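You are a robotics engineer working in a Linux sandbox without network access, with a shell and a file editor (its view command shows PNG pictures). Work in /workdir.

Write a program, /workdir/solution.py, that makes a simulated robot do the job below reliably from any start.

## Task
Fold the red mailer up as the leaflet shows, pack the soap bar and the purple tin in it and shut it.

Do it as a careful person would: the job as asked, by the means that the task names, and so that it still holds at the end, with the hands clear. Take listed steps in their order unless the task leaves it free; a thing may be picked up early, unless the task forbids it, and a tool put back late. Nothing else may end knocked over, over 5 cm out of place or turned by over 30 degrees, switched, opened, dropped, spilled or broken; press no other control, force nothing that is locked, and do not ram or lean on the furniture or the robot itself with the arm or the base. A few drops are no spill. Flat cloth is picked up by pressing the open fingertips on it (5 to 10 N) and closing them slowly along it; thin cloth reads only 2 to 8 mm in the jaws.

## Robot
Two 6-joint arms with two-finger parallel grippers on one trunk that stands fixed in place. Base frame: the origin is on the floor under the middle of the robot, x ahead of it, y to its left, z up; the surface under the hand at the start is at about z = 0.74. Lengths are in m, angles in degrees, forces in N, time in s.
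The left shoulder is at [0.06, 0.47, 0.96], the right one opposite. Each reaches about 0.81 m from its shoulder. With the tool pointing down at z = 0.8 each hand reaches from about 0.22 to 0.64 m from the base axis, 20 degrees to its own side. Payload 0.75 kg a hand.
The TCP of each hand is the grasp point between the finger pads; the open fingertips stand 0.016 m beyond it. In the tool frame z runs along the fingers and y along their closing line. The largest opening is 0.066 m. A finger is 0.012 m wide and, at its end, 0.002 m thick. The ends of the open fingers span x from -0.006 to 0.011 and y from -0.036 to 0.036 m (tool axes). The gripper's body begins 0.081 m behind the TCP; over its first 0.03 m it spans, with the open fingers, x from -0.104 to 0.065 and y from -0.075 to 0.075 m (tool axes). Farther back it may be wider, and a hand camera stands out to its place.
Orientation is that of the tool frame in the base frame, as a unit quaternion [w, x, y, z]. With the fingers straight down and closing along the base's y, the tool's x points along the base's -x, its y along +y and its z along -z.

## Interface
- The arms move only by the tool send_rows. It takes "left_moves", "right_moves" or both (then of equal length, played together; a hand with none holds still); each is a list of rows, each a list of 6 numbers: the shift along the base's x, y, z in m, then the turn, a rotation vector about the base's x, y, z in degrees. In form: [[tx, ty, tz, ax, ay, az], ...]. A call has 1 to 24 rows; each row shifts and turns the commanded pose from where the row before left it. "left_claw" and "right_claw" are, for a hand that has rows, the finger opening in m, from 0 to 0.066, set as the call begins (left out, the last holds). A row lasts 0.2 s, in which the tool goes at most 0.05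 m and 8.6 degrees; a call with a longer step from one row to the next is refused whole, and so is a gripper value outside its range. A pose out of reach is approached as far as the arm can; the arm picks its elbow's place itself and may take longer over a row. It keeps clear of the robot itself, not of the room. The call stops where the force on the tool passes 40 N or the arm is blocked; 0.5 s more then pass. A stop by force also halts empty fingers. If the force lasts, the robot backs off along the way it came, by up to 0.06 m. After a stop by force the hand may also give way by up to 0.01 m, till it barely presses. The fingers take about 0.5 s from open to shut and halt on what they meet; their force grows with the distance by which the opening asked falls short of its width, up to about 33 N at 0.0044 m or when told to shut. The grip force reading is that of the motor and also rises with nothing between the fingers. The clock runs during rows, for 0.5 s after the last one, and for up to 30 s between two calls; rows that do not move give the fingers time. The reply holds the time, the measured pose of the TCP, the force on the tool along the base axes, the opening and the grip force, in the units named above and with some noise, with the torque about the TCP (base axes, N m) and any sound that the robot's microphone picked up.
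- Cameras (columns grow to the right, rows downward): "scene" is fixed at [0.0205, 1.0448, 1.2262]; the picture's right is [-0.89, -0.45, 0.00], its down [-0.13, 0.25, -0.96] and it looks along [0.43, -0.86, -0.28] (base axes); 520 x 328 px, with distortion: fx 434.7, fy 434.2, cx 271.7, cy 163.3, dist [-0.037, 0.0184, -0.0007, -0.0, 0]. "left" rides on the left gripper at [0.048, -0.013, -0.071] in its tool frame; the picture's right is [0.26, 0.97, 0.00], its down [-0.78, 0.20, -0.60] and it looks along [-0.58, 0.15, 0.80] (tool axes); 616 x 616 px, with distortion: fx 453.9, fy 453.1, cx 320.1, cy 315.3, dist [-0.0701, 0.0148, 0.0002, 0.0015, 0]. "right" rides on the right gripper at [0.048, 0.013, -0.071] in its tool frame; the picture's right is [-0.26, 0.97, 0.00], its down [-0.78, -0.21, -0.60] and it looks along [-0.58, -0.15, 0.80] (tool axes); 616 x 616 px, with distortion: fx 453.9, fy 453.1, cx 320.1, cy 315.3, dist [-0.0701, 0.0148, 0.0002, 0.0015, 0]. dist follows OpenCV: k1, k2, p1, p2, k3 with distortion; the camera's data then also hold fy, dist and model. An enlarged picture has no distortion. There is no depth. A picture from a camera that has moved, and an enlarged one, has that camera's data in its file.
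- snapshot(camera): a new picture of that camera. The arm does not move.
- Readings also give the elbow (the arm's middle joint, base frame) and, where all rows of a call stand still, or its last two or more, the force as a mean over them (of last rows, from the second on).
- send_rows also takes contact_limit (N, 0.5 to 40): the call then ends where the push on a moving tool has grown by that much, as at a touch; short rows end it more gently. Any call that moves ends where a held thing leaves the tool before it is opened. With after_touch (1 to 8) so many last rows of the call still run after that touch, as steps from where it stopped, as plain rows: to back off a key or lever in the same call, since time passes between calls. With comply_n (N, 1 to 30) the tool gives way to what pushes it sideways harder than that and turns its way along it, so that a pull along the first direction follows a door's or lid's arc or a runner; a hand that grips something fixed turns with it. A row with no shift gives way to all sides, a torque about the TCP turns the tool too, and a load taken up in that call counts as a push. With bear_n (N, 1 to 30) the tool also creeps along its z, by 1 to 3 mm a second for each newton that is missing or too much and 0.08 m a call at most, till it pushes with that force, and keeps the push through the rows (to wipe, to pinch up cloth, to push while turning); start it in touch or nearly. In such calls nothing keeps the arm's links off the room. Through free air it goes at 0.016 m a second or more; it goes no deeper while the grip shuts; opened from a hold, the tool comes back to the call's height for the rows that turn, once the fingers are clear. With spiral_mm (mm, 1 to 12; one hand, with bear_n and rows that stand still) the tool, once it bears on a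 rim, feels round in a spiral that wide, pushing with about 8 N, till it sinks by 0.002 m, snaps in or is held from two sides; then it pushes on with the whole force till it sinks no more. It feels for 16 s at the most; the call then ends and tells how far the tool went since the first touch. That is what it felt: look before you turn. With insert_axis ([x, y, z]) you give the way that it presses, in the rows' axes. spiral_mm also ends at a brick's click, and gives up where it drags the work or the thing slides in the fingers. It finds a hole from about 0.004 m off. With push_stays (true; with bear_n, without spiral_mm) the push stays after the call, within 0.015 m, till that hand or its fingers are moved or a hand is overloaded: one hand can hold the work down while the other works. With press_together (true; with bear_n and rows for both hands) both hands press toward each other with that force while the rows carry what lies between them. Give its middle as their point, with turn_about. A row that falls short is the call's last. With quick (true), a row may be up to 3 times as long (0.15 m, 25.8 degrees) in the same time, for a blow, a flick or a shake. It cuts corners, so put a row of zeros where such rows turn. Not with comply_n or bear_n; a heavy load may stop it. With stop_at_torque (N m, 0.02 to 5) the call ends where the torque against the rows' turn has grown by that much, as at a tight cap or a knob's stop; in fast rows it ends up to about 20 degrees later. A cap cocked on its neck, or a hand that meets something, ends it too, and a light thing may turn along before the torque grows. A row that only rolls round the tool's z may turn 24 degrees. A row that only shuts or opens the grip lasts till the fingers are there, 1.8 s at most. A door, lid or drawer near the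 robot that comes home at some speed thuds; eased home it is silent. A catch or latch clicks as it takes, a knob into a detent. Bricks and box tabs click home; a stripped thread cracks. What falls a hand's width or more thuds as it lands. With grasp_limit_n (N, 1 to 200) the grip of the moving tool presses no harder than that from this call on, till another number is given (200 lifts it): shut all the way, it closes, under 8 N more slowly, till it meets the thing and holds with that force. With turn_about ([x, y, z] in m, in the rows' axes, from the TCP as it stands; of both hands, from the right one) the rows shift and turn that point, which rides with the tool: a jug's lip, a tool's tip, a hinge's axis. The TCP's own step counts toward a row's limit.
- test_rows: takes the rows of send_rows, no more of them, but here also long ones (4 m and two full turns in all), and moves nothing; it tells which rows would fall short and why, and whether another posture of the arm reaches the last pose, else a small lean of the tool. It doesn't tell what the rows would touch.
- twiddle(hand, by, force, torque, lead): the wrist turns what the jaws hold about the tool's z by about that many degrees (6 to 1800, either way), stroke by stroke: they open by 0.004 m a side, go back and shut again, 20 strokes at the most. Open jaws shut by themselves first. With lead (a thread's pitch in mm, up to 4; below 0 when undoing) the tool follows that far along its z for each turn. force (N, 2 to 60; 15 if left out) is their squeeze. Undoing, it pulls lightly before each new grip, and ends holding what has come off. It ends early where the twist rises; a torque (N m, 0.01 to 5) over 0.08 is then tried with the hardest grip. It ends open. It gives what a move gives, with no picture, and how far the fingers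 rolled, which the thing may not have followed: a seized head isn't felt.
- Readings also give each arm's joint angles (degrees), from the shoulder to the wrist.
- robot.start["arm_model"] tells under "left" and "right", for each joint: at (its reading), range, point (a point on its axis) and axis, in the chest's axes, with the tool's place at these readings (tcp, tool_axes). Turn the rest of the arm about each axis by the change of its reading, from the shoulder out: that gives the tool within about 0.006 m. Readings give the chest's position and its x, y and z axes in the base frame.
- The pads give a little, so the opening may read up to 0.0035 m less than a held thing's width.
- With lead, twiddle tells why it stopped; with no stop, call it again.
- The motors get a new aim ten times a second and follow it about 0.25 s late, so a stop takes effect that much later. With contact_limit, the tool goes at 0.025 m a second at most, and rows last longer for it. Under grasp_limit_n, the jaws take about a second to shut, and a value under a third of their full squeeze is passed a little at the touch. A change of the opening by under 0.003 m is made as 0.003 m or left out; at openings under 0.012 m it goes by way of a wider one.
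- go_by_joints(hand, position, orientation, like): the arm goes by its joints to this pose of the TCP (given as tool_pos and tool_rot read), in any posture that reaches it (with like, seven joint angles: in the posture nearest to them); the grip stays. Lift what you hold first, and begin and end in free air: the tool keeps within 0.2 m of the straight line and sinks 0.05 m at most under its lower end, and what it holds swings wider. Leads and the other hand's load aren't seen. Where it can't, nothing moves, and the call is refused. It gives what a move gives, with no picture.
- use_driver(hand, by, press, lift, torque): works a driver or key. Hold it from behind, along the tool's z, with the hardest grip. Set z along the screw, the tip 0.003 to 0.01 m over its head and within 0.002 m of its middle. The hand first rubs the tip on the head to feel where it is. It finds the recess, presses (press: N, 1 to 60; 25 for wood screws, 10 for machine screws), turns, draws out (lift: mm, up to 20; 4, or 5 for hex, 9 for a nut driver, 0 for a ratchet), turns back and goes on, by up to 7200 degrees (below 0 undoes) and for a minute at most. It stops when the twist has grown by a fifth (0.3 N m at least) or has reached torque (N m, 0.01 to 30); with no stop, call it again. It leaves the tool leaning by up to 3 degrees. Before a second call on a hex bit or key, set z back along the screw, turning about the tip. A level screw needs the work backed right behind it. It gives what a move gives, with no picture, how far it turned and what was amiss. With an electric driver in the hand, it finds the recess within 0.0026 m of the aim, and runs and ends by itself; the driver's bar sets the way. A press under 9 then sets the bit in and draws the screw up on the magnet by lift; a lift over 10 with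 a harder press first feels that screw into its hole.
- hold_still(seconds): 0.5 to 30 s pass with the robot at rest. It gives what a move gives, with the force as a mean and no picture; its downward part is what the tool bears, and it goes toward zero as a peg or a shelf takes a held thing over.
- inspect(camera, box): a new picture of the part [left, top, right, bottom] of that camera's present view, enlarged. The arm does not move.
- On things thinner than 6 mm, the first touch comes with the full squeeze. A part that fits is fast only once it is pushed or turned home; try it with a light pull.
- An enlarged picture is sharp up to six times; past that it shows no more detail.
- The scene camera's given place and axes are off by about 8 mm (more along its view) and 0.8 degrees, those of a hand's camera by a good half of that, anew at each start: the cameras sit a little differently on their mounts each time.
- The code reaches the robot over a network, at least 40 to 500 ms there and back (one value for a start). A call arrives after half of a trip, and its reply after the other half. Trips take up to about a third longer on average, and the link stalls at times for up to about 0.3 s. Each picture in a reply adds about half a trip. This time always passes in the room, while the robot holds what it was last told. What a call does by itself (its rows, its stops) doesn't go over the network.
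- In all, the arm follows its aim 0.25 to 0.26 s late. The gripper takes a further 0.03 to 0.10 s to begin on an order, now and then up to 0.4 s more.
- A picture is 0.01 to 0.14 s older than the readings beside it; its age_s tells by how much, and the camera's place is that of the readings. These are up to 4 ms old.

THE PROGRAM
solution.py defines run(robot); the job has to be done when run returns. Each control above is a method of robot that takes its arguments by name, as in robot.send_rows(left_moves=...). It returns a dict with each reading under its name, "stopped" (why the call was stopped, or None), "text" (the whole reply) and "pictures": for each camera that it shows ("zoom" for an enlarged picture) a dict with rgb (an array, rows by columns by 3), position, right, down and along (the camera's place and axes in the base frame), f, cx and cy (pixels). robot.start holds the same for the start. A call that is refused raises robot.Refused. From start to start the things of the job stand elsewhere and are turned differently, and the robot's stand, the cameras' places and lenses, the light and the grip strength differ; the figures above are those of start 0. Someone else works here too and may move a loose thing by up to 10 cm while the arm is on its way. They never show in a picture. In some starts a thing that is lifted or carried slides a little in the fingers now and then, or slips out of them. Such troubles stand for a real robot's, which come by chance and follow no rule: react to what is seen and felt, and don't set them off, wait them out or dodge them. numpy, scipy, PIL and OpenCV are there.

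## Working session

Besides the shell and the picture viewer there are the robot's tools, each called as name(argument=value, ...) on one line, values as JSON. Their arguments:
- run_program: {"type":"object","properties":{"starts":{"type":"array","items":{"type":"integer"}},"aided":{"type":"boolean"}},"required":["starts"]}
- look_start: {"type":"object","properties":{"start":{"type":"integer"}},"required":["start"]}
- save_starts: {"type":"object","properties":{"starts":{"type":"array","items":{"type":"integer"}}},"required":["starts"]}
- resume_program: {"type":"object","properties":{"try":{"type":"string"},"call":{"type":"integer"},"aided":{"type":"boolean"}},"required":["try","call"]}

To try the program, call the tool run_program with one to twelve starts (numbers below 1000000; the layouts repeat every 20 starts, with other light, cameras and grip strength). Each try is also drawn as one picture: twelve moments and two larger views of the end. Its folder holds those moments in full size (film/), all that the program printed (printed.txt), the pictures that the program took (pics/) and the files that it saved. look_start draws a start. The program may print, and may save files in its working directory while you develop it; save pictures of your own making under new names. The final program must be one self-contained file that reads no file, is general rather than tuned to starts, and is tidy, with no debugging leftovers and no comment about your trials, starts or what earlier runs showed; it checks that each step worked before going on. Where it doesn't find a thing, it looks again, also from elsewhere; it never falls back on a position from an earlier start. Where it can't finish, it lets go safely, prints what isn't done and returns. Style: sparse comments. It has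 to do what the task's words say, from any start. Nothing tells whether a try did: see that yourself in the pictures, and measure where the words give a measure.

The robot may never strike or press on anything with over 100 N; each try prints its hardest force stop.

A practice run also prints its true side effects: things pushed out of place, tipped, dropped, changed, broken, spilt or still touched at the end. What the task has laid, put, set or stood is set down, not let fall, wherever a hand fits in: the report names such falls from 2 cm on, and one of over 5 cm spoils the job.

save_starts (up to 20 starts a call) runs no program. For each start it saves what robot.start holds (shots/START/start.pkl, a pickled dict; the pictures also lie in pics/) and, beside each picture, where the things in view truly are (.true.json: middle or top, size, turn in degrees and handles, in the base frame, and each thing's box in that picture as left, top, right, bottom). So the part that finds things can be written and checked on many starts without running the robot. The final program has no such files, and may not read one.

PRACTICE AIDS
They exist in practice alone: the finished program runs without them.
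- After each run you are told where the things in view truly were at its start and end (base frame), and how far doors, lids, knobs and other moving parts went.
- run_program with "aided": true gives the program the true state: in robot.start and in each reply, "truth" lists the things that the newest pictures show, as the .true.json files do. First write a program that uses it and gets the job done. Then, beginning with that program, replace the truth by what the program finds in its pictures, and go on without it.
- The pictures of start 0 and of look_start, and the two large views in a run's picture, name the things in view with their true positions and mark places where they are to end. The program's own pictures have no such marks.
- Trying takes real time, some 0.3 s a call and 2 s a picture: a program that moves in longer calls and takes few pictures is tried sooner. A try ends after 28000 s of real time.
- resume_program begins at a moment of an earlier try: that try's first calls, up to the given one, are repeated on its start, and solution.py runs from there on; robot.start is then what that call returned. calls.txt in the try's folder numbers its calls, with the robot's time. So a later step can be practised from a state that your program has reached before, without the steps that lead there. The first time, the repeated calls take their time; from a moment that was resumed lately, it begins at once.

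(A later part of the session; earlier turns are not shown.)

```bash
cd /workdir && cat dev/eyes.py dev/table.py dev/main.py
```

```text
TABLE = 0.74
ITEM = np.array([0.070, 0.042, 0.018])
CELL, AREA = 0.004, (0.16, 0.76, -0.56, 0.48)


def cells(points):
    """Column and row in the map of the table."""
    return (np.asarray(points)[..., :2] - (AREA[0], AREA[2])) / CELL


def patch(points, grow=0.0):
    """Map of the table with the convex hull of the points filled in."""
    area = np.zeros((round((AREA[3] - AREA[2]) / CELL), round((AREA[1] - AREA[0]) / CELL)), np.uint8)
    cv2.fillConvexPoly(area, cv2.convexHull(np.round(cells(points)).astype(np.int32)), 1)
    return grown(area, grow)


def grown(area, by):
    return cv2.distanceTransform((area == 0).astype(np.uint8), cv2.DIST_L2, 3) * CELL <= by


def block(size):
    return np.array([(x, y, z) for x in (-0.5, 0.5) for y in (-0.5, 0.5) for z in (0, 1)]) * size


def filled(mask):
    """The mask with the hulls of its larger blobs filled in, which a gleam would leave hollow."""
    whole = mask.astype(np.uint8)
    blobs = cv2.morphologyEx(whole, cv2.MORPH_OPEN, np.ones((3, 3)))
    for outline in cv2.findContours(blobs, cv2.RETR_EXTERNAL, cv2.CHAIN_APPROX_SIMPLE)[0]:
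        if cv2.contourArea(outline) > 150:
            cv2.fillConvexPoly(whole, cv2.convexHull(outline), 1)
    return whole > 0


class Shot(Picture):
    """A hand camera's picture, placed by the arm's calibration."""

    def __init__(self, pic, hand):
        super().__init__(pic)
        self.hand, self.q, self.held = hand, hand.q.copy(), inv(hand.read) @ self.read
        self.locate()
        for hull in finger_hulls(hand.width, 2 if hand.mount[:3, 3].any() else 4):
            self.hide(apply(hand.pose(), hull))

    def tints(self):
        r, g, b = np.moveaxis(cv2.GaussianBlur(self.rgb.astype(np.float32), (0, 0), 1.0), -1, 0)
        light = r + g + b + 20
        return (b - r) / light, (2 * g - r - b) / light, light

    def colours(self):
        """Masks of the table and the two things, told by how their tints differ from the table's."""
        blue, green, light = self.tints()
        blue, green = blue - self.hand.tint[0], green - self.hand.tint[1]
        smooth = cv2.morphologyEx(light, cv2.MORPH_GRADIENT, np.ones((3, 3))) < 0.09 * light
        white = self.rgb.min(2) > 222
        cream = (blue < -0.07) & (green > -0.09) & (light > 230) & ~self.is_red | white
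        gleam = (light > 560) & ndimage.binary_fill_holes(cv2.morphologyEx(cream.astype(np.uint8), cv2.MORPH_CLOSE, np.ones((5, 5))))
        return {'table': (blue > -0.065) & (np.abs(green) < 0.05) & (light > 120) & smooth & ~white & ~gleam,
                'dark': (light <= 120) & ~self.is_red,
                'soap bar': cream | gleam,
                'purple tin': filled((green < -0.1) & (blue > -0.12) & (light > 70))}

    def plan(self, mask, z=TABLE):
        return self.from_above(mask * self.open, np.eye(4), AREA, CELL, z)

    def shows(self, area, z):
        """The pixels that look at this part of the table's map."""
        rows, columns = self.open.shape
        px = np.stack(np.meshgrid(np.arange(2, columns, 4), np.arange(2, rows, 4)), -1)
        at = cells(self.on_level(px, z)).reshape(px.shape).astype(np.float32)
        return cv2.resize(cv2.remap(area.astype(np.uint8), at, None, cv2.INTER_NEAREST), (columns, rows))

    def locate(self):
        self.T = self.hand.chain.frames(self.q + self.hand.offset)[0] @ self.held @ self.hand.mount


def adjust(box, fits, hands):
    """Find the joints' offsets, the cameras' mounts and the blank's place that agree with all fitted views."""
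    spread = np.r_[np.tile(np.r_[np.radians([3] * 6), [0.004] * 3, np.radians([0.5] * 3)], 2), 0.05, 0.05, 0.2]
    for _ in range(5):
        known = np.concatenate([np.r_[np.radians(h.offset), gap(np.eye(4), h.mount)] for h in hands] + [np.zeros(3)])
        A, b = np.diag(spread ** -2), -known / spread ** 2
        for shot, (seen, told) in fits.items():
            shot.locate()
            T, moves = shot.hand.chain.jacobian(shot.q + shot.hand.offset)
            moves[:3] += np.cross(moves[3:].T, shot.T[:3, 3] - T[:3, 3]).T
            J, k = np.zeros((6, 27)), 12 * hands.index(shot.hand)
            J[:, k:k + 6], J[:, k + 6:k + 12] = moves, np.kron(np.eye(2), shot.T[:3, :3])
            J[:2, 24:26], J[:, 26] = -np.eye(2), -np.r_[np.cross(UP, shot.T[:3, 3] - box.place[:3, 3]), UP]
            W = np.linalg.inv(2 * np.linalg.inv(told + np.eye(6)) + moves @ moves.T * 8e-7 + np.eye(6) * 6e-8)
            e = gap(shot.T, box.place @ seen)
            W = W / np.sqrt(1 + e @ W @ e / 20)
            A, b = A + J.T @ W @ J, b + J.T @ W @ e
        step = np.linalg.solve(A, b)
        for h, d in zip(hands, step[:24].reshape(2, 12)):
            h.offset, h.mount = h.offset + np.degrees(d[:6]), moved(h.mount, d[6:])
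        box.place = moved(box.place, np.r_[step[24:26], 0, 0, 0, step[26]])


def calibrate(box, shots, hands):
    """Calibrate the arms on their views of the flat blank; returns the views that fit."""
    fits = {}
    for shot in shots * 2:
        if shot in fits:
            continue
        shot.locate()
        if not any(other.hand is shot.hand for other in fits):
            there = Mailer(box.place)
            search(there, [shot], 0.025, 0)
            shot.T = box.place @ inv(there.place) @ shot.T
        told, share, count = refine(box, [shot], (36, 28, 20, 12, 8, 5, 3, 3), camera=(0.01, 3))
        if share > 0.5 and count > 60:
            fits[shot] = inv(box.place) @ shot.T, told[3:, 3:]
            adjust(box, fits, hands)
    for shot in shots:
        shot.locate()
    return list(fits)


def footprint(box, grow=0.0):
    return grown(sum(patch(apply(T, corners)) for T, corners in zip(box.frames(), SHAPE.corners)), grow)


def learn_tint(box, shots, hand):
    ring = footprint(box, 0.06) & ~footprint(box, 0.015)
    seen = [[shot.plan(tint)[ring & (shot.plan(1) > 0.99)] for tint in shot.tints()[:2]] for shot in shots if shot.hand is hand]
    hand.tint = [np.percentile(np.concatenate(values), 60) for values in zip(*seen)]


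def share_of_views(shots, colour, z):
    masks = [shot.colours() for shot in shots]
    views = sum(shot.plan(~m['dark'], z) for shot, m in zip(shots, masks))
    return sum(shot.plan(m[colour], z) for shot, m in zip(shots, masks)) / np.maximum(views, 0.5)


def find_item(shots, name, within, z=TABLE):
    """Pose of the soap or the tin, looked for in the part `within` of the table's map; None if it is not there."""
    votes = []
    for shot in shots:
        masks = shot.colours()
        own = cv2.morphologyEx(masks[name].astype(np.uint8), cv2.MORPH_CLOSE, np.ones((7, 7))) > 0
        against = np.where(masks['table'] | shot.is_red, -1, -0.1)
        votes.append(np.where(own, shot.shows(grown(within, 0.008), z + 0.012), against) * shot.open)

    def cover(place, size=ITEM):
        corners, score, area, whole = apply(flat_pose(*place, z), block(size)), 0, 1e-6, 0
        for shot, vote in zip(shots, votes):
            depth = apply(inv(shot.T), corners)[:, 2].min()
            px = cv2.convexHull(shot.project(corners).astype(np.float32))[:, 0]
            low, high = np.maximum(px.min(0).astype(int), 0), np.minimum(px.max(0).astype(int) + 2, vote.shape[::-1])
            if depth > 0.04 and (high > low).all():
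                outline = np.round((px - low) * 16).astype(np.int32)
                inside = cv2.fillConvexPoly(np.zeros((high - low)[::-1], np.uint8), outline, 1, shift=4) > 0
                window = np.s_[low[1]:high[1], low[0]:high[0]]
                shown = shot.open[window][inside].sum()
                score, area, whole = score + vote[window][inside].sum(), area + shown, max(whole, shown / cv2.contourArea(px))
        return score, area, whole

    seen = share_of_views(shots, name, z + 0.014).astype(np.float32)
    blob = (2 * cv2.GaussianBlur(seen, (0, 0), 0.014 / CELL) - 2 * cv2.GaussianBlur(seen, (0, 0), 0.04 / CELL)) * within
    found = []
    for _ in range(3):
        row, column = np.unravel_index(blob.argmax(), blob.shape)
        if blob[row, column] < 0.3:
            break
        cv2.circle(blob, (int(column), int(row)), int(0.05 / CELL), 0, -1)
        x, y = AREA[0] + column * CELL, AREA[2] + row * CELL
        place = max((np.array([x, y, yaw]) for yaw in range(0, 180, 15)), key=lambda p: cover(p)[0])
        for step in np.repeat([0.006, 0.003, 0.0015, 0.0007], 3):
            tries = place + np.vstack([np.zeros(3), np.eye(3), -np.eye(3)]) * (step, step, step * 1500)
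            place = max(tries, key=lambda p: cover(p)[0])
        (score, area, whole), (wide, more, _) = cover(place), cover(place, ITEM + (0.024, 0.024, 0))
        if whole > 0.8 and score > 0.55 * area and wide - score < -0.2 * (more - area):
            found.append((score / area - (wide - score) / (more - area), flat_pose(*place, z)))
    return max(found, key=lambda f: f[0])[1] if found else None


def without_mailer(shot, box):
    """The view with what lies behind the mailer's raised panels left out."""
    for T, corners in zip(box.frames(), SHAPE.corners):
        if apply(T, corners)[:, 2].max() > TABLE + 0.02:
            shot.hide(apply(T, corners))
    return shot


ITEMS = ('soap bar', 'purple tin')
PLATFORM = 0.165
WORK = (0.362, 0.0, -8.0)
# Around the mailer: where fingertips press on the table, and where the hands pass low over it.
PRESSED = np.array([(-124, 30, 0), (-121, -26, 0), (-10, 220, 0), (-10, -220, 0)]) / 1000
SWEPT = [np.array([(u, v, 0) for u, v in zone]) / 1000
         for zone in ([(-110, 130), (-45, 285), (50, 285), (120, 245), (190, 150), (190, 0)],
                      [(-110, -130), (-45, -285), (50, -285), (242, -250), (242, 0)])]


def distance_to(area):
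    outside, inside = (cv2.distanceTransform(part.astype(np.uint8), cv2.DIST_L2, 5) for part in (~area, area))
    return (outside - inside) * CELL


def read_map(values, points):
    at = cells(points)
    return ndimage.map_coordinates(values, [at[..., 1], at[..., 0]], order=1, mode='nearest')


def without_specks(area, size):
    return cv2.morphologyEx(area.astype(np.uint8), cv2.MORPH_OPEN, np.ones((size, size))) > 0


def item_patch(place, grow):
    return patch(apply(place, block(ITEM + 2 * grow)))


class Table:
    """What stands where on the table, and where there is room to work."""

    def __init__(self, box, shots):
        parts, _ = ndimage.label(without_specks(share_of_views(shots, 'table', TABLE) > 0.5, 3) | footprint(box, 0.008))
        rows, columns = np.nonzero((parts == np.bincount(parts[parts > 0]).argmax()) & ~footprint(box, 0.008))
        top = patch(np.c_[columns, rows] * CELL + (AREA[0], AREA[2]))
        self.inland = -distance_to(top)
        self.items = {name: find_item(shots, name, self.inland > 0.01) for name in ITEMS}
        loose = footprint(box, 0.012)
        for place in self.items.values():
            if place is not None:
                loose |= item_patch(place, 0.014)
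                for shot in shots:
                    shot.hide(apply(place, block(ITEM + 0.004)))
        blocked = without_specks((share_of_views(shots, 'table', TABLE) < 0.7) & (self.inland > 0.008) & ~loose, 2)
        parts, _ = ndimage.label(blocked)
        blocked &= np.bincount(parts.ravel())[parts] > 30
        self.room = distance_to(ndimage.binary_fill_holes(blocked))
        self.work = self.work_place()

    def work_place(self):
        tuck = SHAPE.corners[PANELS.index('tuck')]
        low = np.vstack([np.linspace(zone[k], zone[k + 1], 8) for zone in SWEPT for k in (1, 2)])

        def cost(place):
            short = np.r_[0.002 - read_map(self.inland, apply(place, PRESSED)), 0.014 - read_map(self.room, apply(place, tuck)),
                          (0.012 - read_map(self.room, apply(place, low))) / 2]
            return 20 * (np.maximum(short, 0) ** 2).sum() + ((place[:2, 3] - WORK[:2]) ** 2).sum()
        return min((flat_pose(WORK[0] + x, WORK[1] + y, WORK[2] - 140 * y, TABLE)
                    for x in np.arange(-0.012, 0.036, 0.002) for y in np.arange(-0.04, 0.05, 0.004)), key=cost)

    def way_to_work(self, box):
        """Places of the mailer on its way to the work place, swerving round what stands near."""
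        middle, turn = np.array([0.04, 0, 0]), wrap(yaw_of(self.work) - yaw_of(box.place))
        first, last = apply(box.place, middle), apply(self.work, middle)
        corners = apply(inv(box.place), np.vstack([apply(T, c) for T, c in zip(box.frames(), SHAPE.corners)]))

        def way(swerve):
            return [pose(None, first + (last - first) * t + swerve * np.sin(np.pi * t))
                    @ flat_pose(0, 0, yaw_of(box.place) + turn * t) @ pose(None, -middle) for t in np.linspace(0, 1, 25)]

        def cost(swerve):
            points = np.vstack([apply(place, corners) for place in way(swerve)])
            short = np.r_[0.02 - read_map(self.room, points), PLATFORM + 0.015 - points[:, 0],
                          (-0.008 - read_map(self.inland, points)) * (points[:, 0] > 0.28)]
            return 5 * (np.maximum(short, 0) ** 2).sum() + swerve @ swerve
        return way(min((np.array([x, y, 0]) for x in np.arange(-3, 4) * 0.015 for y in np.arange(-3, 4) * 0.015), key=cost))

    def needed(self, box, way):
        """The part of the table that has to be clear for sliding and folding the mailer."""
        corners = [apply(inv(box.place) @ T, c) for T, c in zip(box.frames(), SHAPE.corners)]
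        area = sum(patch(apply(place, c)).astype(int) for place in way for c in corners)
        return grown(area, 0.012) | patch(apply(self.work, SWEPT[0])) | patch(apply(self.work, SWEPT[1]))

    def free(self):
        return (self.inland > 0.008) & (self.room > 0.004)

    def others(self, name, grow):
        return [item_patch(place, grow) for other, place in self.items.items() if other != name and place is not None]

    def resting_places(self, needed, side):
        """Places where a thing could wait, the best first."""
        clear = distance_to(needed)
        rim = np.array([(x, y, 0) for x in (-0.5, 0, 0.5) for y in (-0.5, 0.5)]) * ITEM
        jaws = np.array([(x, y, 0) for x in (-0.012, 0.012) for y in (-0.042, 0.042)])
        spots = np.stack(np.meshgrid(np.arange(0.4, 0.64, 0.008), side * np.arange(0.13, 0.42, 0.008), [TABLE]), -1).reshape(-1, 1, 3)
        places = []
        for yaw in range(0, 180, 30):
            body, fingers = spots + rim @ rot(UP, yaw).T, spots + jaws @ rot(UP, yaw).T
            spare = np.hstack([read_map(clear, body), read_map(self.inland, body) - 0.012,
                               read_map(self.room, body) - 0.012, read_map(self.room, fingers)]).min(1)
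            cost = np.linalg.norm(spots[:, 0, :2] - (0.56, side * 0.25), axis=1) + 10 * np.maximum(0.016 - spare, 0)
            places += [(c, *spot[0, :2], yaw) for c, spot in zip(cost, spots)]
        return [flat_pose(x, y, yaw, TABLE) for _, x, y, yaw in sorted(places)[:60]]

    def headroom(self, points):
        """How far points of a hand stay from what stands on the table; things at the back are tall and lean away."""
        height = points[:, 2] - TABLE
        foot = points - np.outer(height, (0.35, 0, 0))
        return min(np.maximum(read_map(self.room, points), height - 0.03).min(),
                   np.maximum(read_map(self.room, foot), 0.63 - foot[:, 0]).min())


def run(robot):
    job = Job(robot)
    steps = list(job.plan())
    try:
        job.survey()
        while steps:
            job.do(*steps[0])
            steps.pop(0)
    except Exception as trouble:
        print('Stopped: %s. Not done: %s.' % (trouble, ', '.join(step[0] for step in steps)))
        job.back_off()
    job.finish()
```

```bash
cd /workdir && ls runs/061_start117 runs/061_start117/pics | head -120; cat runs/061_start117/printed.txt
```

```text
runs/061_start117:
calls.txt
film
film.png
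pics
printed.txt
solution.py

runs/061_start117/pics:
000_left.json
000_left.png
000_right.json
000_right.png
000_scene.json
000_scene.png
003_left.json
003_left.png
004_right.json
004_right.png
007_left.json
007_left.png
008_right.json
008_right.png
011_left.json
011_left.png
012_right.json
012_right.png
014_left.json
014_left.png
015_right.json
015_right.png
018_left.json
018_left.png
019_right.json
019_right.png
021_left.json
021_left.png
022_right.json
022_right.png
025_left.json
025_left.png
026_right.json
026_right.png
028_left.json
028_left.png
029_right.json
029_right.png
032_left.json
032_left.png
033_right.json
033_right.png
036_left.json
036_left.png
037_right.json
037_right.png
039_left.json
039_left.png
041_right.json
041_right.png
043_left.json
043_left.png
044_right.json
044_right.png
045_scene.json
045_scene.png
048_left.json
048_left.png
049_right.json
049_right.png
051_left.json
051_left.png
052_right.json
052_right.png
055_left.json
055_left.png
056_right.json
056_right.png
059_left.json
059_left.png
060_right.json
060_right.png
062_left.json
062_left.png
063_right.json
063_right.png
066_left.json
066_left.png
067_right.json
067_right.png
069_left.json
069_left.png
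070_right.json
070_right.png
073_left.json
073_left.png
074_right.json
074_right.png
076_left.json
076_left.png
077_right.json
077_right.png
080_left.json
080_left.png
081_right.json
081_right.png
083_left.json
083_left.png
085_right.json
085_right.png
087_left.json
087_left.png
088_right.json
088_right.png
089_scene.json
089_scene.png
092_left.json
092_left.png
093_right.json
093_right.png
095_left.json
Stopped: the mailer, the soap bar and the tin were not all found. Not done: raise the front wall, fold the front wall, raise the right wing, raise the back wall, fold the back wall, fold the right back ear, fold the right front ear, fold the left back ear, fold the left front ear, stand the front wall, stand the back wall, raise the left flap, stand the left wall, lock the left wall, raise the right flap, stand the right wall, lock the right wall, pack the soap bar, pack the purple tin, crease the tuck flap, crease the right wing, fold the right wing, crease the left wing, fold the left wing, fold the tuck flap, shut the lid.
```

```bash
cd /workdir && cat dev/mont.py; cat dev/hand.py; cat dev/cam.py; cat runs/061_start117/pics/003_left.json; head -12 runs/061_start117/calls.txt | cut -c1-300
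```

```text
import sys,cv2,numpy as np,glob
def mont(ims,out,n=4,w=480,labels=None):
    L=[]
    for i,im in enumerate(ims):
        if isinstance(im,str):
            lab=im.split('/')[-1][:-4]; im=cv2.imread(im)
        else: lab=str(i) if labels is None else labels[i]
        h=int(im.shape[0]*w/im.shape[1]); im=cv2.resize(im,(w,h),interpolation=cv2.INTER_AREA if w<im.shape[1] else cv2.INTER_CUBIC)
        cv2.putText(im,lab,(4,16),0,0.5,(0,255,0),1); L.append(im)
    rows=[]
    for i in range(0,len(L),n):
        r=L[i:i+n]; H=max(x.shape[0] for x in r)
        r=[np.vstack([x,np.zeros((H-x.shape[0],w,3),np.uint8)]) for x in r]
        r+= [np.zeros((H,w,3),np.uint8)]*(n-len(r))
        rows.append(np.hstack(r))
    cv2.imwrite(out,np.vstack(rows))
if __name__=='__main__':
    mont(sys.argv[3:],'/workdir/pics/a.png',int(sys.argv[1]),int(sys.argv[2]))


PLAY = np.radians([0.16, 0.5, 0.45, 0.2, 0.25, 0.18])
STIFFNESS = np.array([170.0, 270.0, 450.0, 70.0, 280.0, 50.0])
TIP = np.array([0.0025, 0.0, 0.016])
OPEN = 0.066
# The gripper's rail, bracket, camera and wrist, as spans in mm along the tool's axes.
BODY = [((-37, 33), (-75, 75), (-100, -72)), ((-110, -30), (-22, 22), (-137, -90)),
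        ((33, 65), (-28, 28), (-95, -68)), ((-33, 33), (-33, 33), (-240, -100))]


def lattice(spans, step):
    return np.stack(np.meshgrid(*[np.linspace(a, b, int((b - a) / step) + 2) for a, b in spans]), -1).reshape(-1, 3) / 1000


def finger_hulls(opening, margin):
    for s in (1, -1):
        yield np.array([(x + np.sign(x) * margin, s * (opening * 500 + y + m), z)
                        for xs, ys, z in (((-4, 9), (0, 2.5), 16.5 + margin), ((-19, 23), (4, 23), -30), ((-25, 28), (6, 27), -60))
                        for x in xs for y, m in zip(ys, (-margin, margin))]) / 1000


def blend(A, B, t):
    return pose(from_rotvec(rotvec(B[:3, :3] @ A[:3, :3].T) * t) @ A[:3, :3], A[:3, 3] + (B[:3, 3] - A[:3, 3]) * t)


def gap(A, B):
    return np.r_[B[:3, 3] - A[:3, 3], rotvec(B[:3, :3] @ A[:3, :3].T)]


def shifted(T, d):
    return pose(T[:3, :3], T[:3, 3] + d)


def at_tip(R, p, y=0.0):
    """Pose of the TCP that puts the fingertip lying `y` along the closing line at `p`."""
    return pose(R, np.asarray(p, float) - R @ (TIP + (0, y, 0)))


class Hand:
    """One arm: its calibration, and the command that makes its soft joints reach a wanted pose."""

    def __init__(self, start, side):
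        self.side = side
        self.sign = 1 if side == 'left' else -1
        self.chain = Chain(start, side)
        self.offset, self.mount = np.zeros(6), np.eye(4)
        # What the joints fall short by: a fixed shift, joint biases, droop under the arm's weight, and play.
        self.sag = np.r_[np.zeros(12), np.radians([0, 2.3, 0.3, 2, 1.5, 0]), np.ones(6)]
        self.sag_cov = np.diag(np.r_[np.zeros(6), np.radians([0.3] * 6 + [0, 0.7, 0.7, 1.5, 1.5, 0]), [0.3] * 6] ** 2)
        self.opening, self.strength = start[side + '_width'], 1.0
        self.take(start)
        self.resume()

    def take(self, reply):
        s = self.side
        self.read = read_pose(reply, s)
        self.q = self.chain.solve(self.read, np.array(reply[s + '_joint angles'])[self.chain.keep])[0]
        self.force = np.array(reply.get(s + '_mean force', reply[s + '_contact_force']))
        self.width = reply[s + '_width']

    def pose(self):
        return self.chain.frames(self.q + self.offset)[0]

    def tip(self, y=0.0):
        return apply(self.pose(), TIP + (0, y, 0))

    def miss(self, y=0.0):
        return self.tip(y) - apply(self.goal, TIP + (0, y, 0))

    def posture(self, T):
        """Joint angles for a pose, with the wrist unflipped and clear of its stops."""
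        wrist = T[:3, 3] - 0.205 * T[:3, 2] - self.chain.point[0]
        tries = [self.chain.solve(T, [-np.degrees(np.arctan2(wrist[1], wrist[0])), 30, 70, 0, 70, roll]) for roll in (0, -120, 120)]
        return min(tries, key=lambda t: t[1] * 1000 + 3 * (t[0][4] < 0) + abs(t[0][3]) / 90 + abs(t[0][5]) / 400)[0]

    def stretch(self, T):
        return np.linalg.norm(T[:3, 3] - 0.205 * T[:3, 2] - self.chain.point[0])

    def ease(self, T):
        """Degrees that the arm keeps from its stops, from full stretch and from a straight wrist."""
        if self.stretch(T) > 0.62:
            return -90.0
        q, (low, high) = self.posture(T), self.chain.range.T
        if np.abs(gap(self.chain.frames(q)[0], T)).max() > 0.001:
            return -90.0
        return min((q - low).min(), (high - q).min(), q[2] - low[2] - 15, abs(q[4]) - 10)

    def parts(self):
        return [apply(self.pose(), part) for part in list(finger_hulls(self.width, 4)) + [lattice(spans, 999) for spans in BODY]]

    def route(self, poses):
        """Straight lines for the fingertip, with the wrist turning the way that its stops allow."""
        path, A, p = [], self.goal, self.q_goal + self.offset
        for B in poses:
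            q = self.posture(B)
            n = int(np.abs(q - p).max() / 15) + 1
            for t in np.arange(1, n) / n:
                path.append(at_tip(self.chain.frames(p + (q - p) * t)[0][:3, :3], apply(A, TIP) * (1 - t) + apply(B, TIP) * t))
            path.append(B)
            A, p = B, q
        return path

    def loaded(self):
        return np.linalg.norm(self.force) > 10

    def catch_up(self, y=0.0, way=None, gain=0.8):
        """Lead the command by what the fingertip lags, in all directions or along `way`."""
        lag = -self.miss(y)
        self.trim = self.trim + gain * (lag if way is None else way * (lag @ way))
        self.trim /= max(1.0, np.linalg.norm(self.trim) / 0.02)

    def sag_map(self, T, J):
        shift = np.eye(6)
        shift[3:, 3:] = T[:3, :3]
        play = PLAY + np.radians([0, 1.45, 0, 0, 0, 0]) * np.abs(J[2])
        return np.hstack([shift, J, -J * J[2], -J * play * self.sense])

    def learn(self):
        T, J = self.chain.jacobian(self.q)
        M = self.sag_map(T, J)
        self.sag_cov[6:12, 6:12] += np.eye(6) * np.radians(0.07) ** 2
        S = M @ self.sag_cov @ M.T + J @ J.T * np.radians(0.2) ** 2 + np.eye(6) * 1e-8
        G = self.sag_cov @ M.T @ np.linalg.inv(S)
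        self.sag += G @ (gap(self.command, T) - M @ self.sag)
        self.sag_cov -= G @ M @ self.sag_cov

    def led(self, T, lead):
        return pose(from_rotvec(lead[3:]) @ T[:3, :3], T[:3, 3] + lead[:3])

    def resume(self):
        """At the start and after a stopped call the command is not known, only where the hand is."""
        self.goal, self.q_goal, self.q_led = self.pose(), self.q.copy(), self.q.copy()
        self.sense, self.push, self.trim = np.zeros(6), np.zeros(3), np.zeros(3)
        T, J = self.chain.jacobian(self.q)
        self.command = self.led(T, -self.sag_map(T, J) @ self.sag)
        self.sag_cov[:6, :6] += np.diag(np.r_[[0.005] * 3, np.radians([1.5] * 3)] ** 2)

    def row(self, goal, push):
        q, miss = self.chain.solve(goal, self.q_goal + self.offset)
        if miss > 0.003:
            raise OutOfReach('the %s hand cannot reach %s' % (self.side, np.round(goal[:3, 3], 3)))
        q -= self.offset
        T, J = self.chain.jacobian(q)
        strain = J.T @ np.r_[push, np.cross(T[:3, :3] @ TIP, push)] * self.strength / STIFFNESS
        q_led = q + np.degrees(strain)
        self.sense = np.clip(self.sense + (q_led - self.q_led) / 0.15, -1, 1)
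        self.goal, self.q_goal, self.q_led, self.push = goal, q, q_led, push
        step = gap(self.command, self.led(shifted(T, self.trim), J @ strain - self.sag_map(T, J) @ self.sag))
        step /= max(1.0, np.linalg.norm(step[:3]) / 0.049, np.degrees(np.linalg.norm(step[3:])) / 8.5)
        self.command = self.led(self.command, step)
        return [float(x) for x in np.r_[step[:3], np.degrees(step[3:])]]


class Trouble(Exception):
    pass


class Stopped(Trouble):
    pass


class OutOfReach(Trouble):
    pass


class Arms:
    def __init__(self, robot):
        self.robot = robot
        self.left, self.right = (Hand(robot.start, s) for s in SIDES)
        self.hands = (self.left, self.right)
        self.clicks = 0

    def move(self, paths, speed=0.15, grip=None, push=None, rest=0, free=False, **extra):
        """Play lists of poses, one list for each hand; the push goes over to `push` on the way."""
        grip, push = grip or {}, push or {}
        for h in paths if free else ():
            h.trim = np.zeros(3)
        paths = {h: [h.goal] + (p if isinstance(p, list) else [p]) for h, p in paths.items()}
        for h in list(grip) + list(push):
            paths.setdefault(h, [h.goal, h.goal])
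        marks = {}
        for h, p in paths.items():
            d = [gap(a, b) for a, b in zip(p, p[1:])]
            marks[h] = np.cumsum([0] + [max(np.linalg.norm(x[:3]) / (0.2 * speed), np.degrees(np.linalg.norm(x[3:])) / 6, 1e-6) for x in d])
        n = int(np.ceil(max([m[-1] for m in marks.values()] + [np.linalg.norm(push[h] - h.push) / 3 for h in push] + [1])))
        plan = {}
        for h, p in paths.items():
            first, last = h.push, np.array(push.get(h, h.push), float)
            plan[h] = []
            for t in list(np.arange(1, n + 1) / n) + [1.0] * rest:
                s = np.interp(t * marks[h][-1], marks[h], np.arange(len(p)))
                i = min(int(s), len(p) - 2)
                plan[h].append((blend(p[i], p[i + 1], s - i), first + (last - first) * t))
        for h, w in grip.items():
            h.opening = w
        self.play(plan, dict({h.side + '_claw': float(w) for h, w in grip.items()}, **extra))
        if free:
            for h in paths:
                if not h.loaded():
                    h.learn()

    def play(self, plan, extra):
        """Send (pose, push) steps. Springy card in the jaws can end a call early; then go on from there."""
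        for _ in range(40):
            rows = {h.side + '_moves': [h.row(*step) for step in steps[:24]] for h, steps in plan.items()}
            self.take(self.robot.send_rows(**rows, **extra))
            why = self.reply['stopped'] or next((key for key in self.reply if 'out of reach' in key), None)
            done, extra = 24, {}
            if why:
                kept = {h: (h.goal, h.push, h.trim) for h in self.hands}
                for h in self.hands:
                    h.resume()
                if 'left the tool' not in why:
                    for h in self.hands:
                        if 'force' in why and h.side + ' hand' in why:
                            h.strength = max(h.strength - 0.15, 0.7)
                    raise Stopped(why)
                done = int(re.search(r'row (\d+)', why).group(1)) - 1
                length = max(len(steps) for steps in plan.values())
                for h, (goal, push, h.trim) in kept.items():
                    plan.setdefault(h, [(goal, push)] * length)
                    extra[h.side + '_claw'] = float(h.opening)
            plan = {h: steps[done:] for h, steps in plan.items() if steps[done:]}
            if not plan:
                return
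        raise Stopped('the move is stopped again and again')

    def wait(self, seconds):
        self.take(self.robot.hold_still(seconds=seconds))

    def take(self, reply):
        self.reply = reply
        self.clicks += 'click' in reply['text']
        for h in self.hands:
            h.take(reply)

    def settle(self, hands, within=0.0012, tries=3):
        for _ in range(tries):
            off = [h for h in hands if np.linalg.norm(h.miss()) > within and not h.loaded()]
            if not off:
                return
            for h in off:
                h.q_led = h.q.copy()
            self.move({h: h.goal for h in off}, rest=1, free=True)


class View:
    def __init__(self, pic):
        self.rgb = pic['rgb']
        self.K = np.array([[pic['f'], 0, pic['cx']], [0, pic.get('fy', pic['f']), pic['cy']], [0, 0, 1.0]])
        self.dist = np.zeros(5) if pic.get('dist') is None else np.array(pic['dist'], float)
        axes = np.column_stack([pic['right'], pic['down'], pic['along']])
        self.read = pose(Rot.from_matrix(axes).as_matrix(), pic['position'])
        self.T = self.read.copy()

    def pixels(self, local):
        z = np.maximum(local[..., 2], 1e-3)
        x, y = np.clip(local[..., 0] / z, -1.3, 1.3), np.clip(local[..., 1] / z, -1.3, 1.3)
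        k1, k2, p1, p2, k3 = self.dist
        r2 = x * x + y * y
        g = 1 + r2 * (k1 + r2 * (k2 + r2 * k3))
        u = x * g + 2 * p1 * x * y + p2 * (r2 + 2 * x * x)
        v = y * g + p1 * (r2 + 2 * y * y) + 2 * p2 * x * y
        return np.stack([u * self.K[0, 0] + self.K[0, 2], v * self.K[1, 1] + self.K[1, 2]], -1)

    def project(self, pts, T=None):
        return self.pixels(apply(inv(self.T if T is None else T), pts))

    def rays(self, px):
        n = cv2.undistortPoints(np.asarray(px, float).reshape(-1, 1, 2), self.K, self.dist).reshape(-1, 2)
        return np.column_stack([n, np.ones(len(n))])

    def on_level(self, px, z):
        d = self.rays(px) @ self.T[:3, :3].T
        return self.T[:3, 3] + d * ((z - self.T[2, 3]) / np.minimum(d[:, 2], -1e-3))[:, None]

    def from_above(self, img, frame, span, step, z):
        gx, gy = np.meshgrid(np.arange(span[0], span[1] - step / 2, step), np.arange(span[2], span[3] - step / 2, step))
        px = self.project(apply(frame, np.stack([gx, gy, np.full_like(gx, z)], -1))).astype(np.float32)
        return cv2.remap(img, px[..., 0], px[..., 1], cv2.INTER_LINEAR)
{"position": [0.2679, 0.3028, 1.0862], "right": [0.713, 0.7011, -0.0001], "down": [0.5662, -0.5757, 0.5899], "along": [0.4135, -0.4206, -0.8075], "f": 453.9, "cx": 320.1, "cy": 315.3, "fy": 453.1, "dist": [-0.0701, 0.0148, 0.0002, 0.0015, 0], "model": "radial", "age_s": 0.032}1 2.9 s send_rows
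2 4.5 s send_rows
3 4.8 s snapshot
4 5.3 s snapshot
5 9.0 s send_rows
6 9.3 s snapshot
7 9.7 s snapshot
8 12.4 s send_rows
9 12.6 s snapshot
10 13.1 s snapshot
11 15.5 s send_rows
12 15.8 s snapshot
```

```bash
cd /workdir && python3 dev/mont.py 6 300 $(ls runs/061_start117/pics/0[0-4]*_*.png | sed -n 4,27p) && echo ok
```

```text
ok
```

View /workdir/pics/a.png

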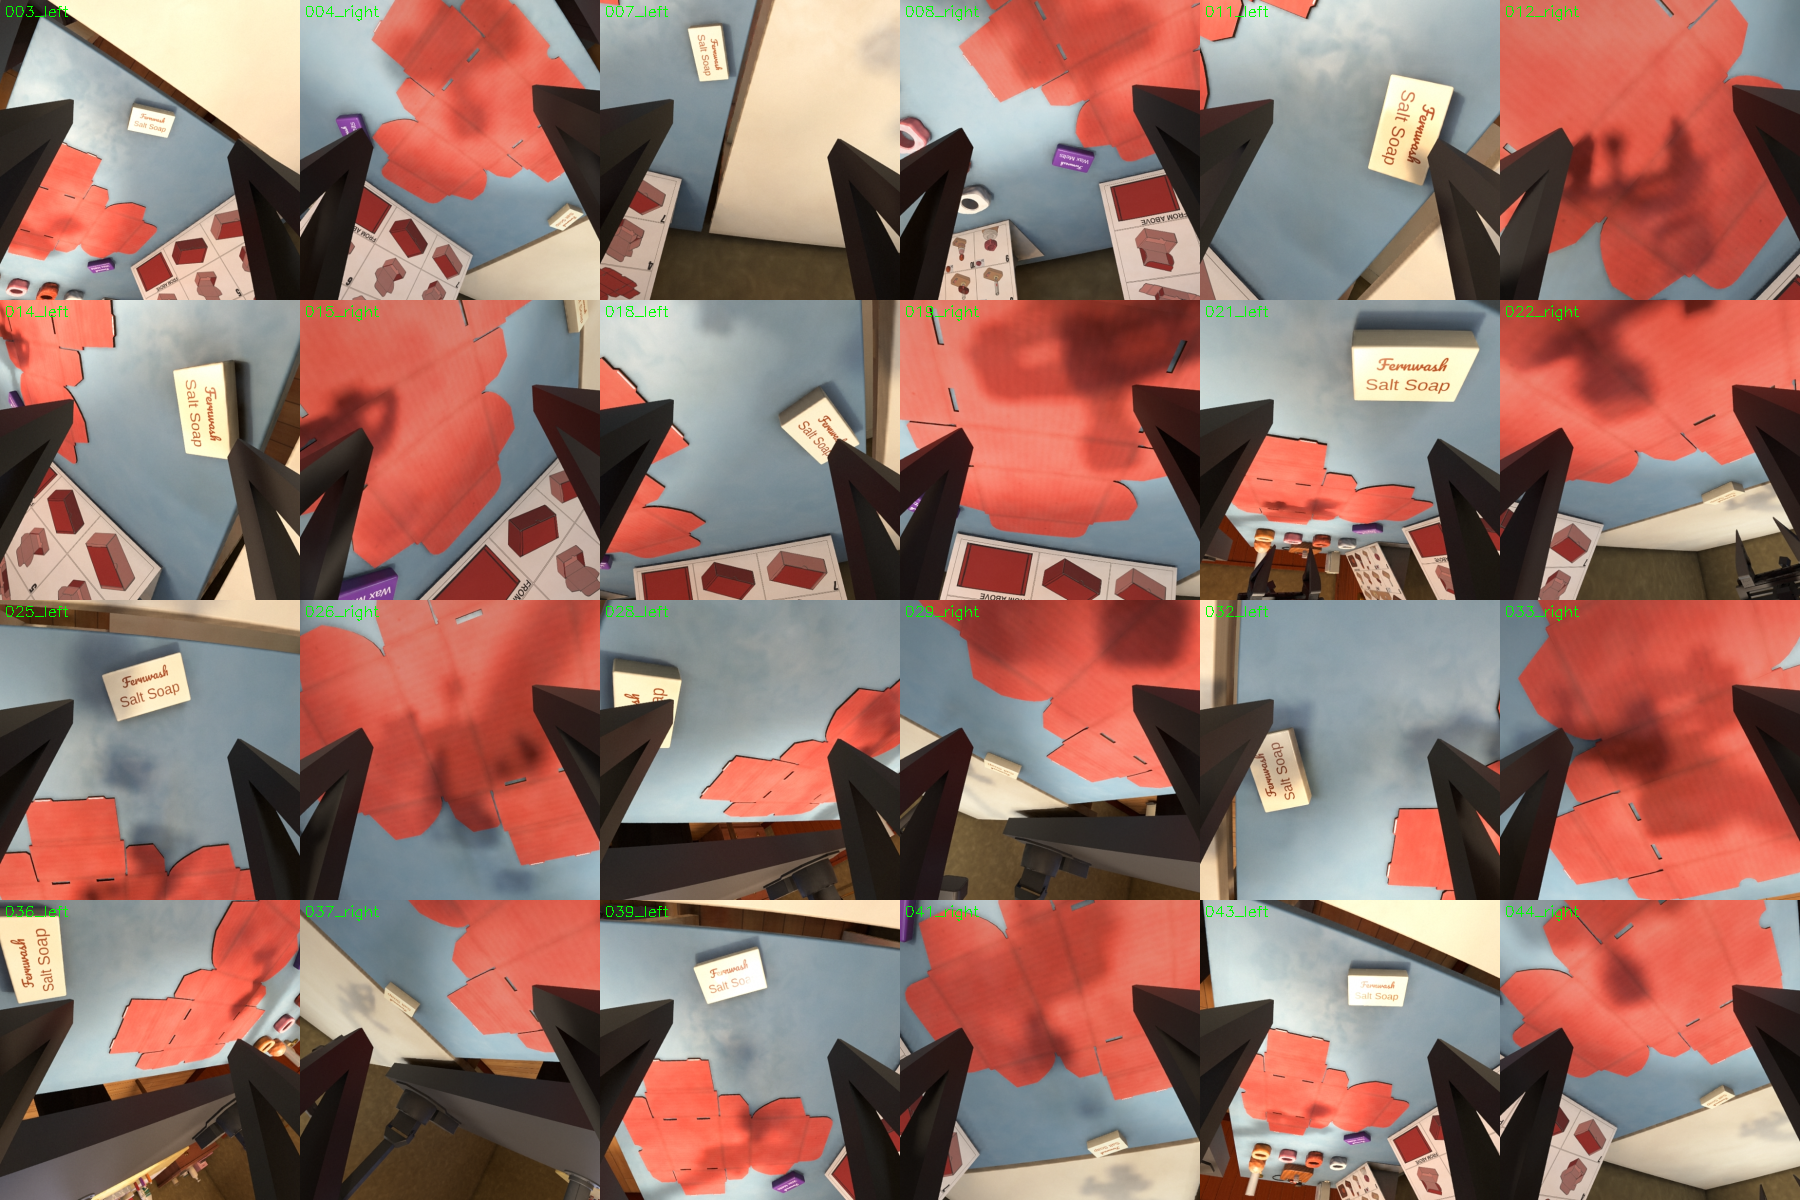

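save_starts(starts=[117,101,114])

```text
shots/117: start.pkl, pics/000_scene.true.json, pics/000_right.true.json, pics/000_left.true.json
shots/101: start.pkl, pics/000_scene.true.json, pics/000_right.true.json, pics/000_left.true.json
shots/114: start.pkl, pics/000_scene.true.json, pics/000_right.true.json, pics/000_left.true.json
```

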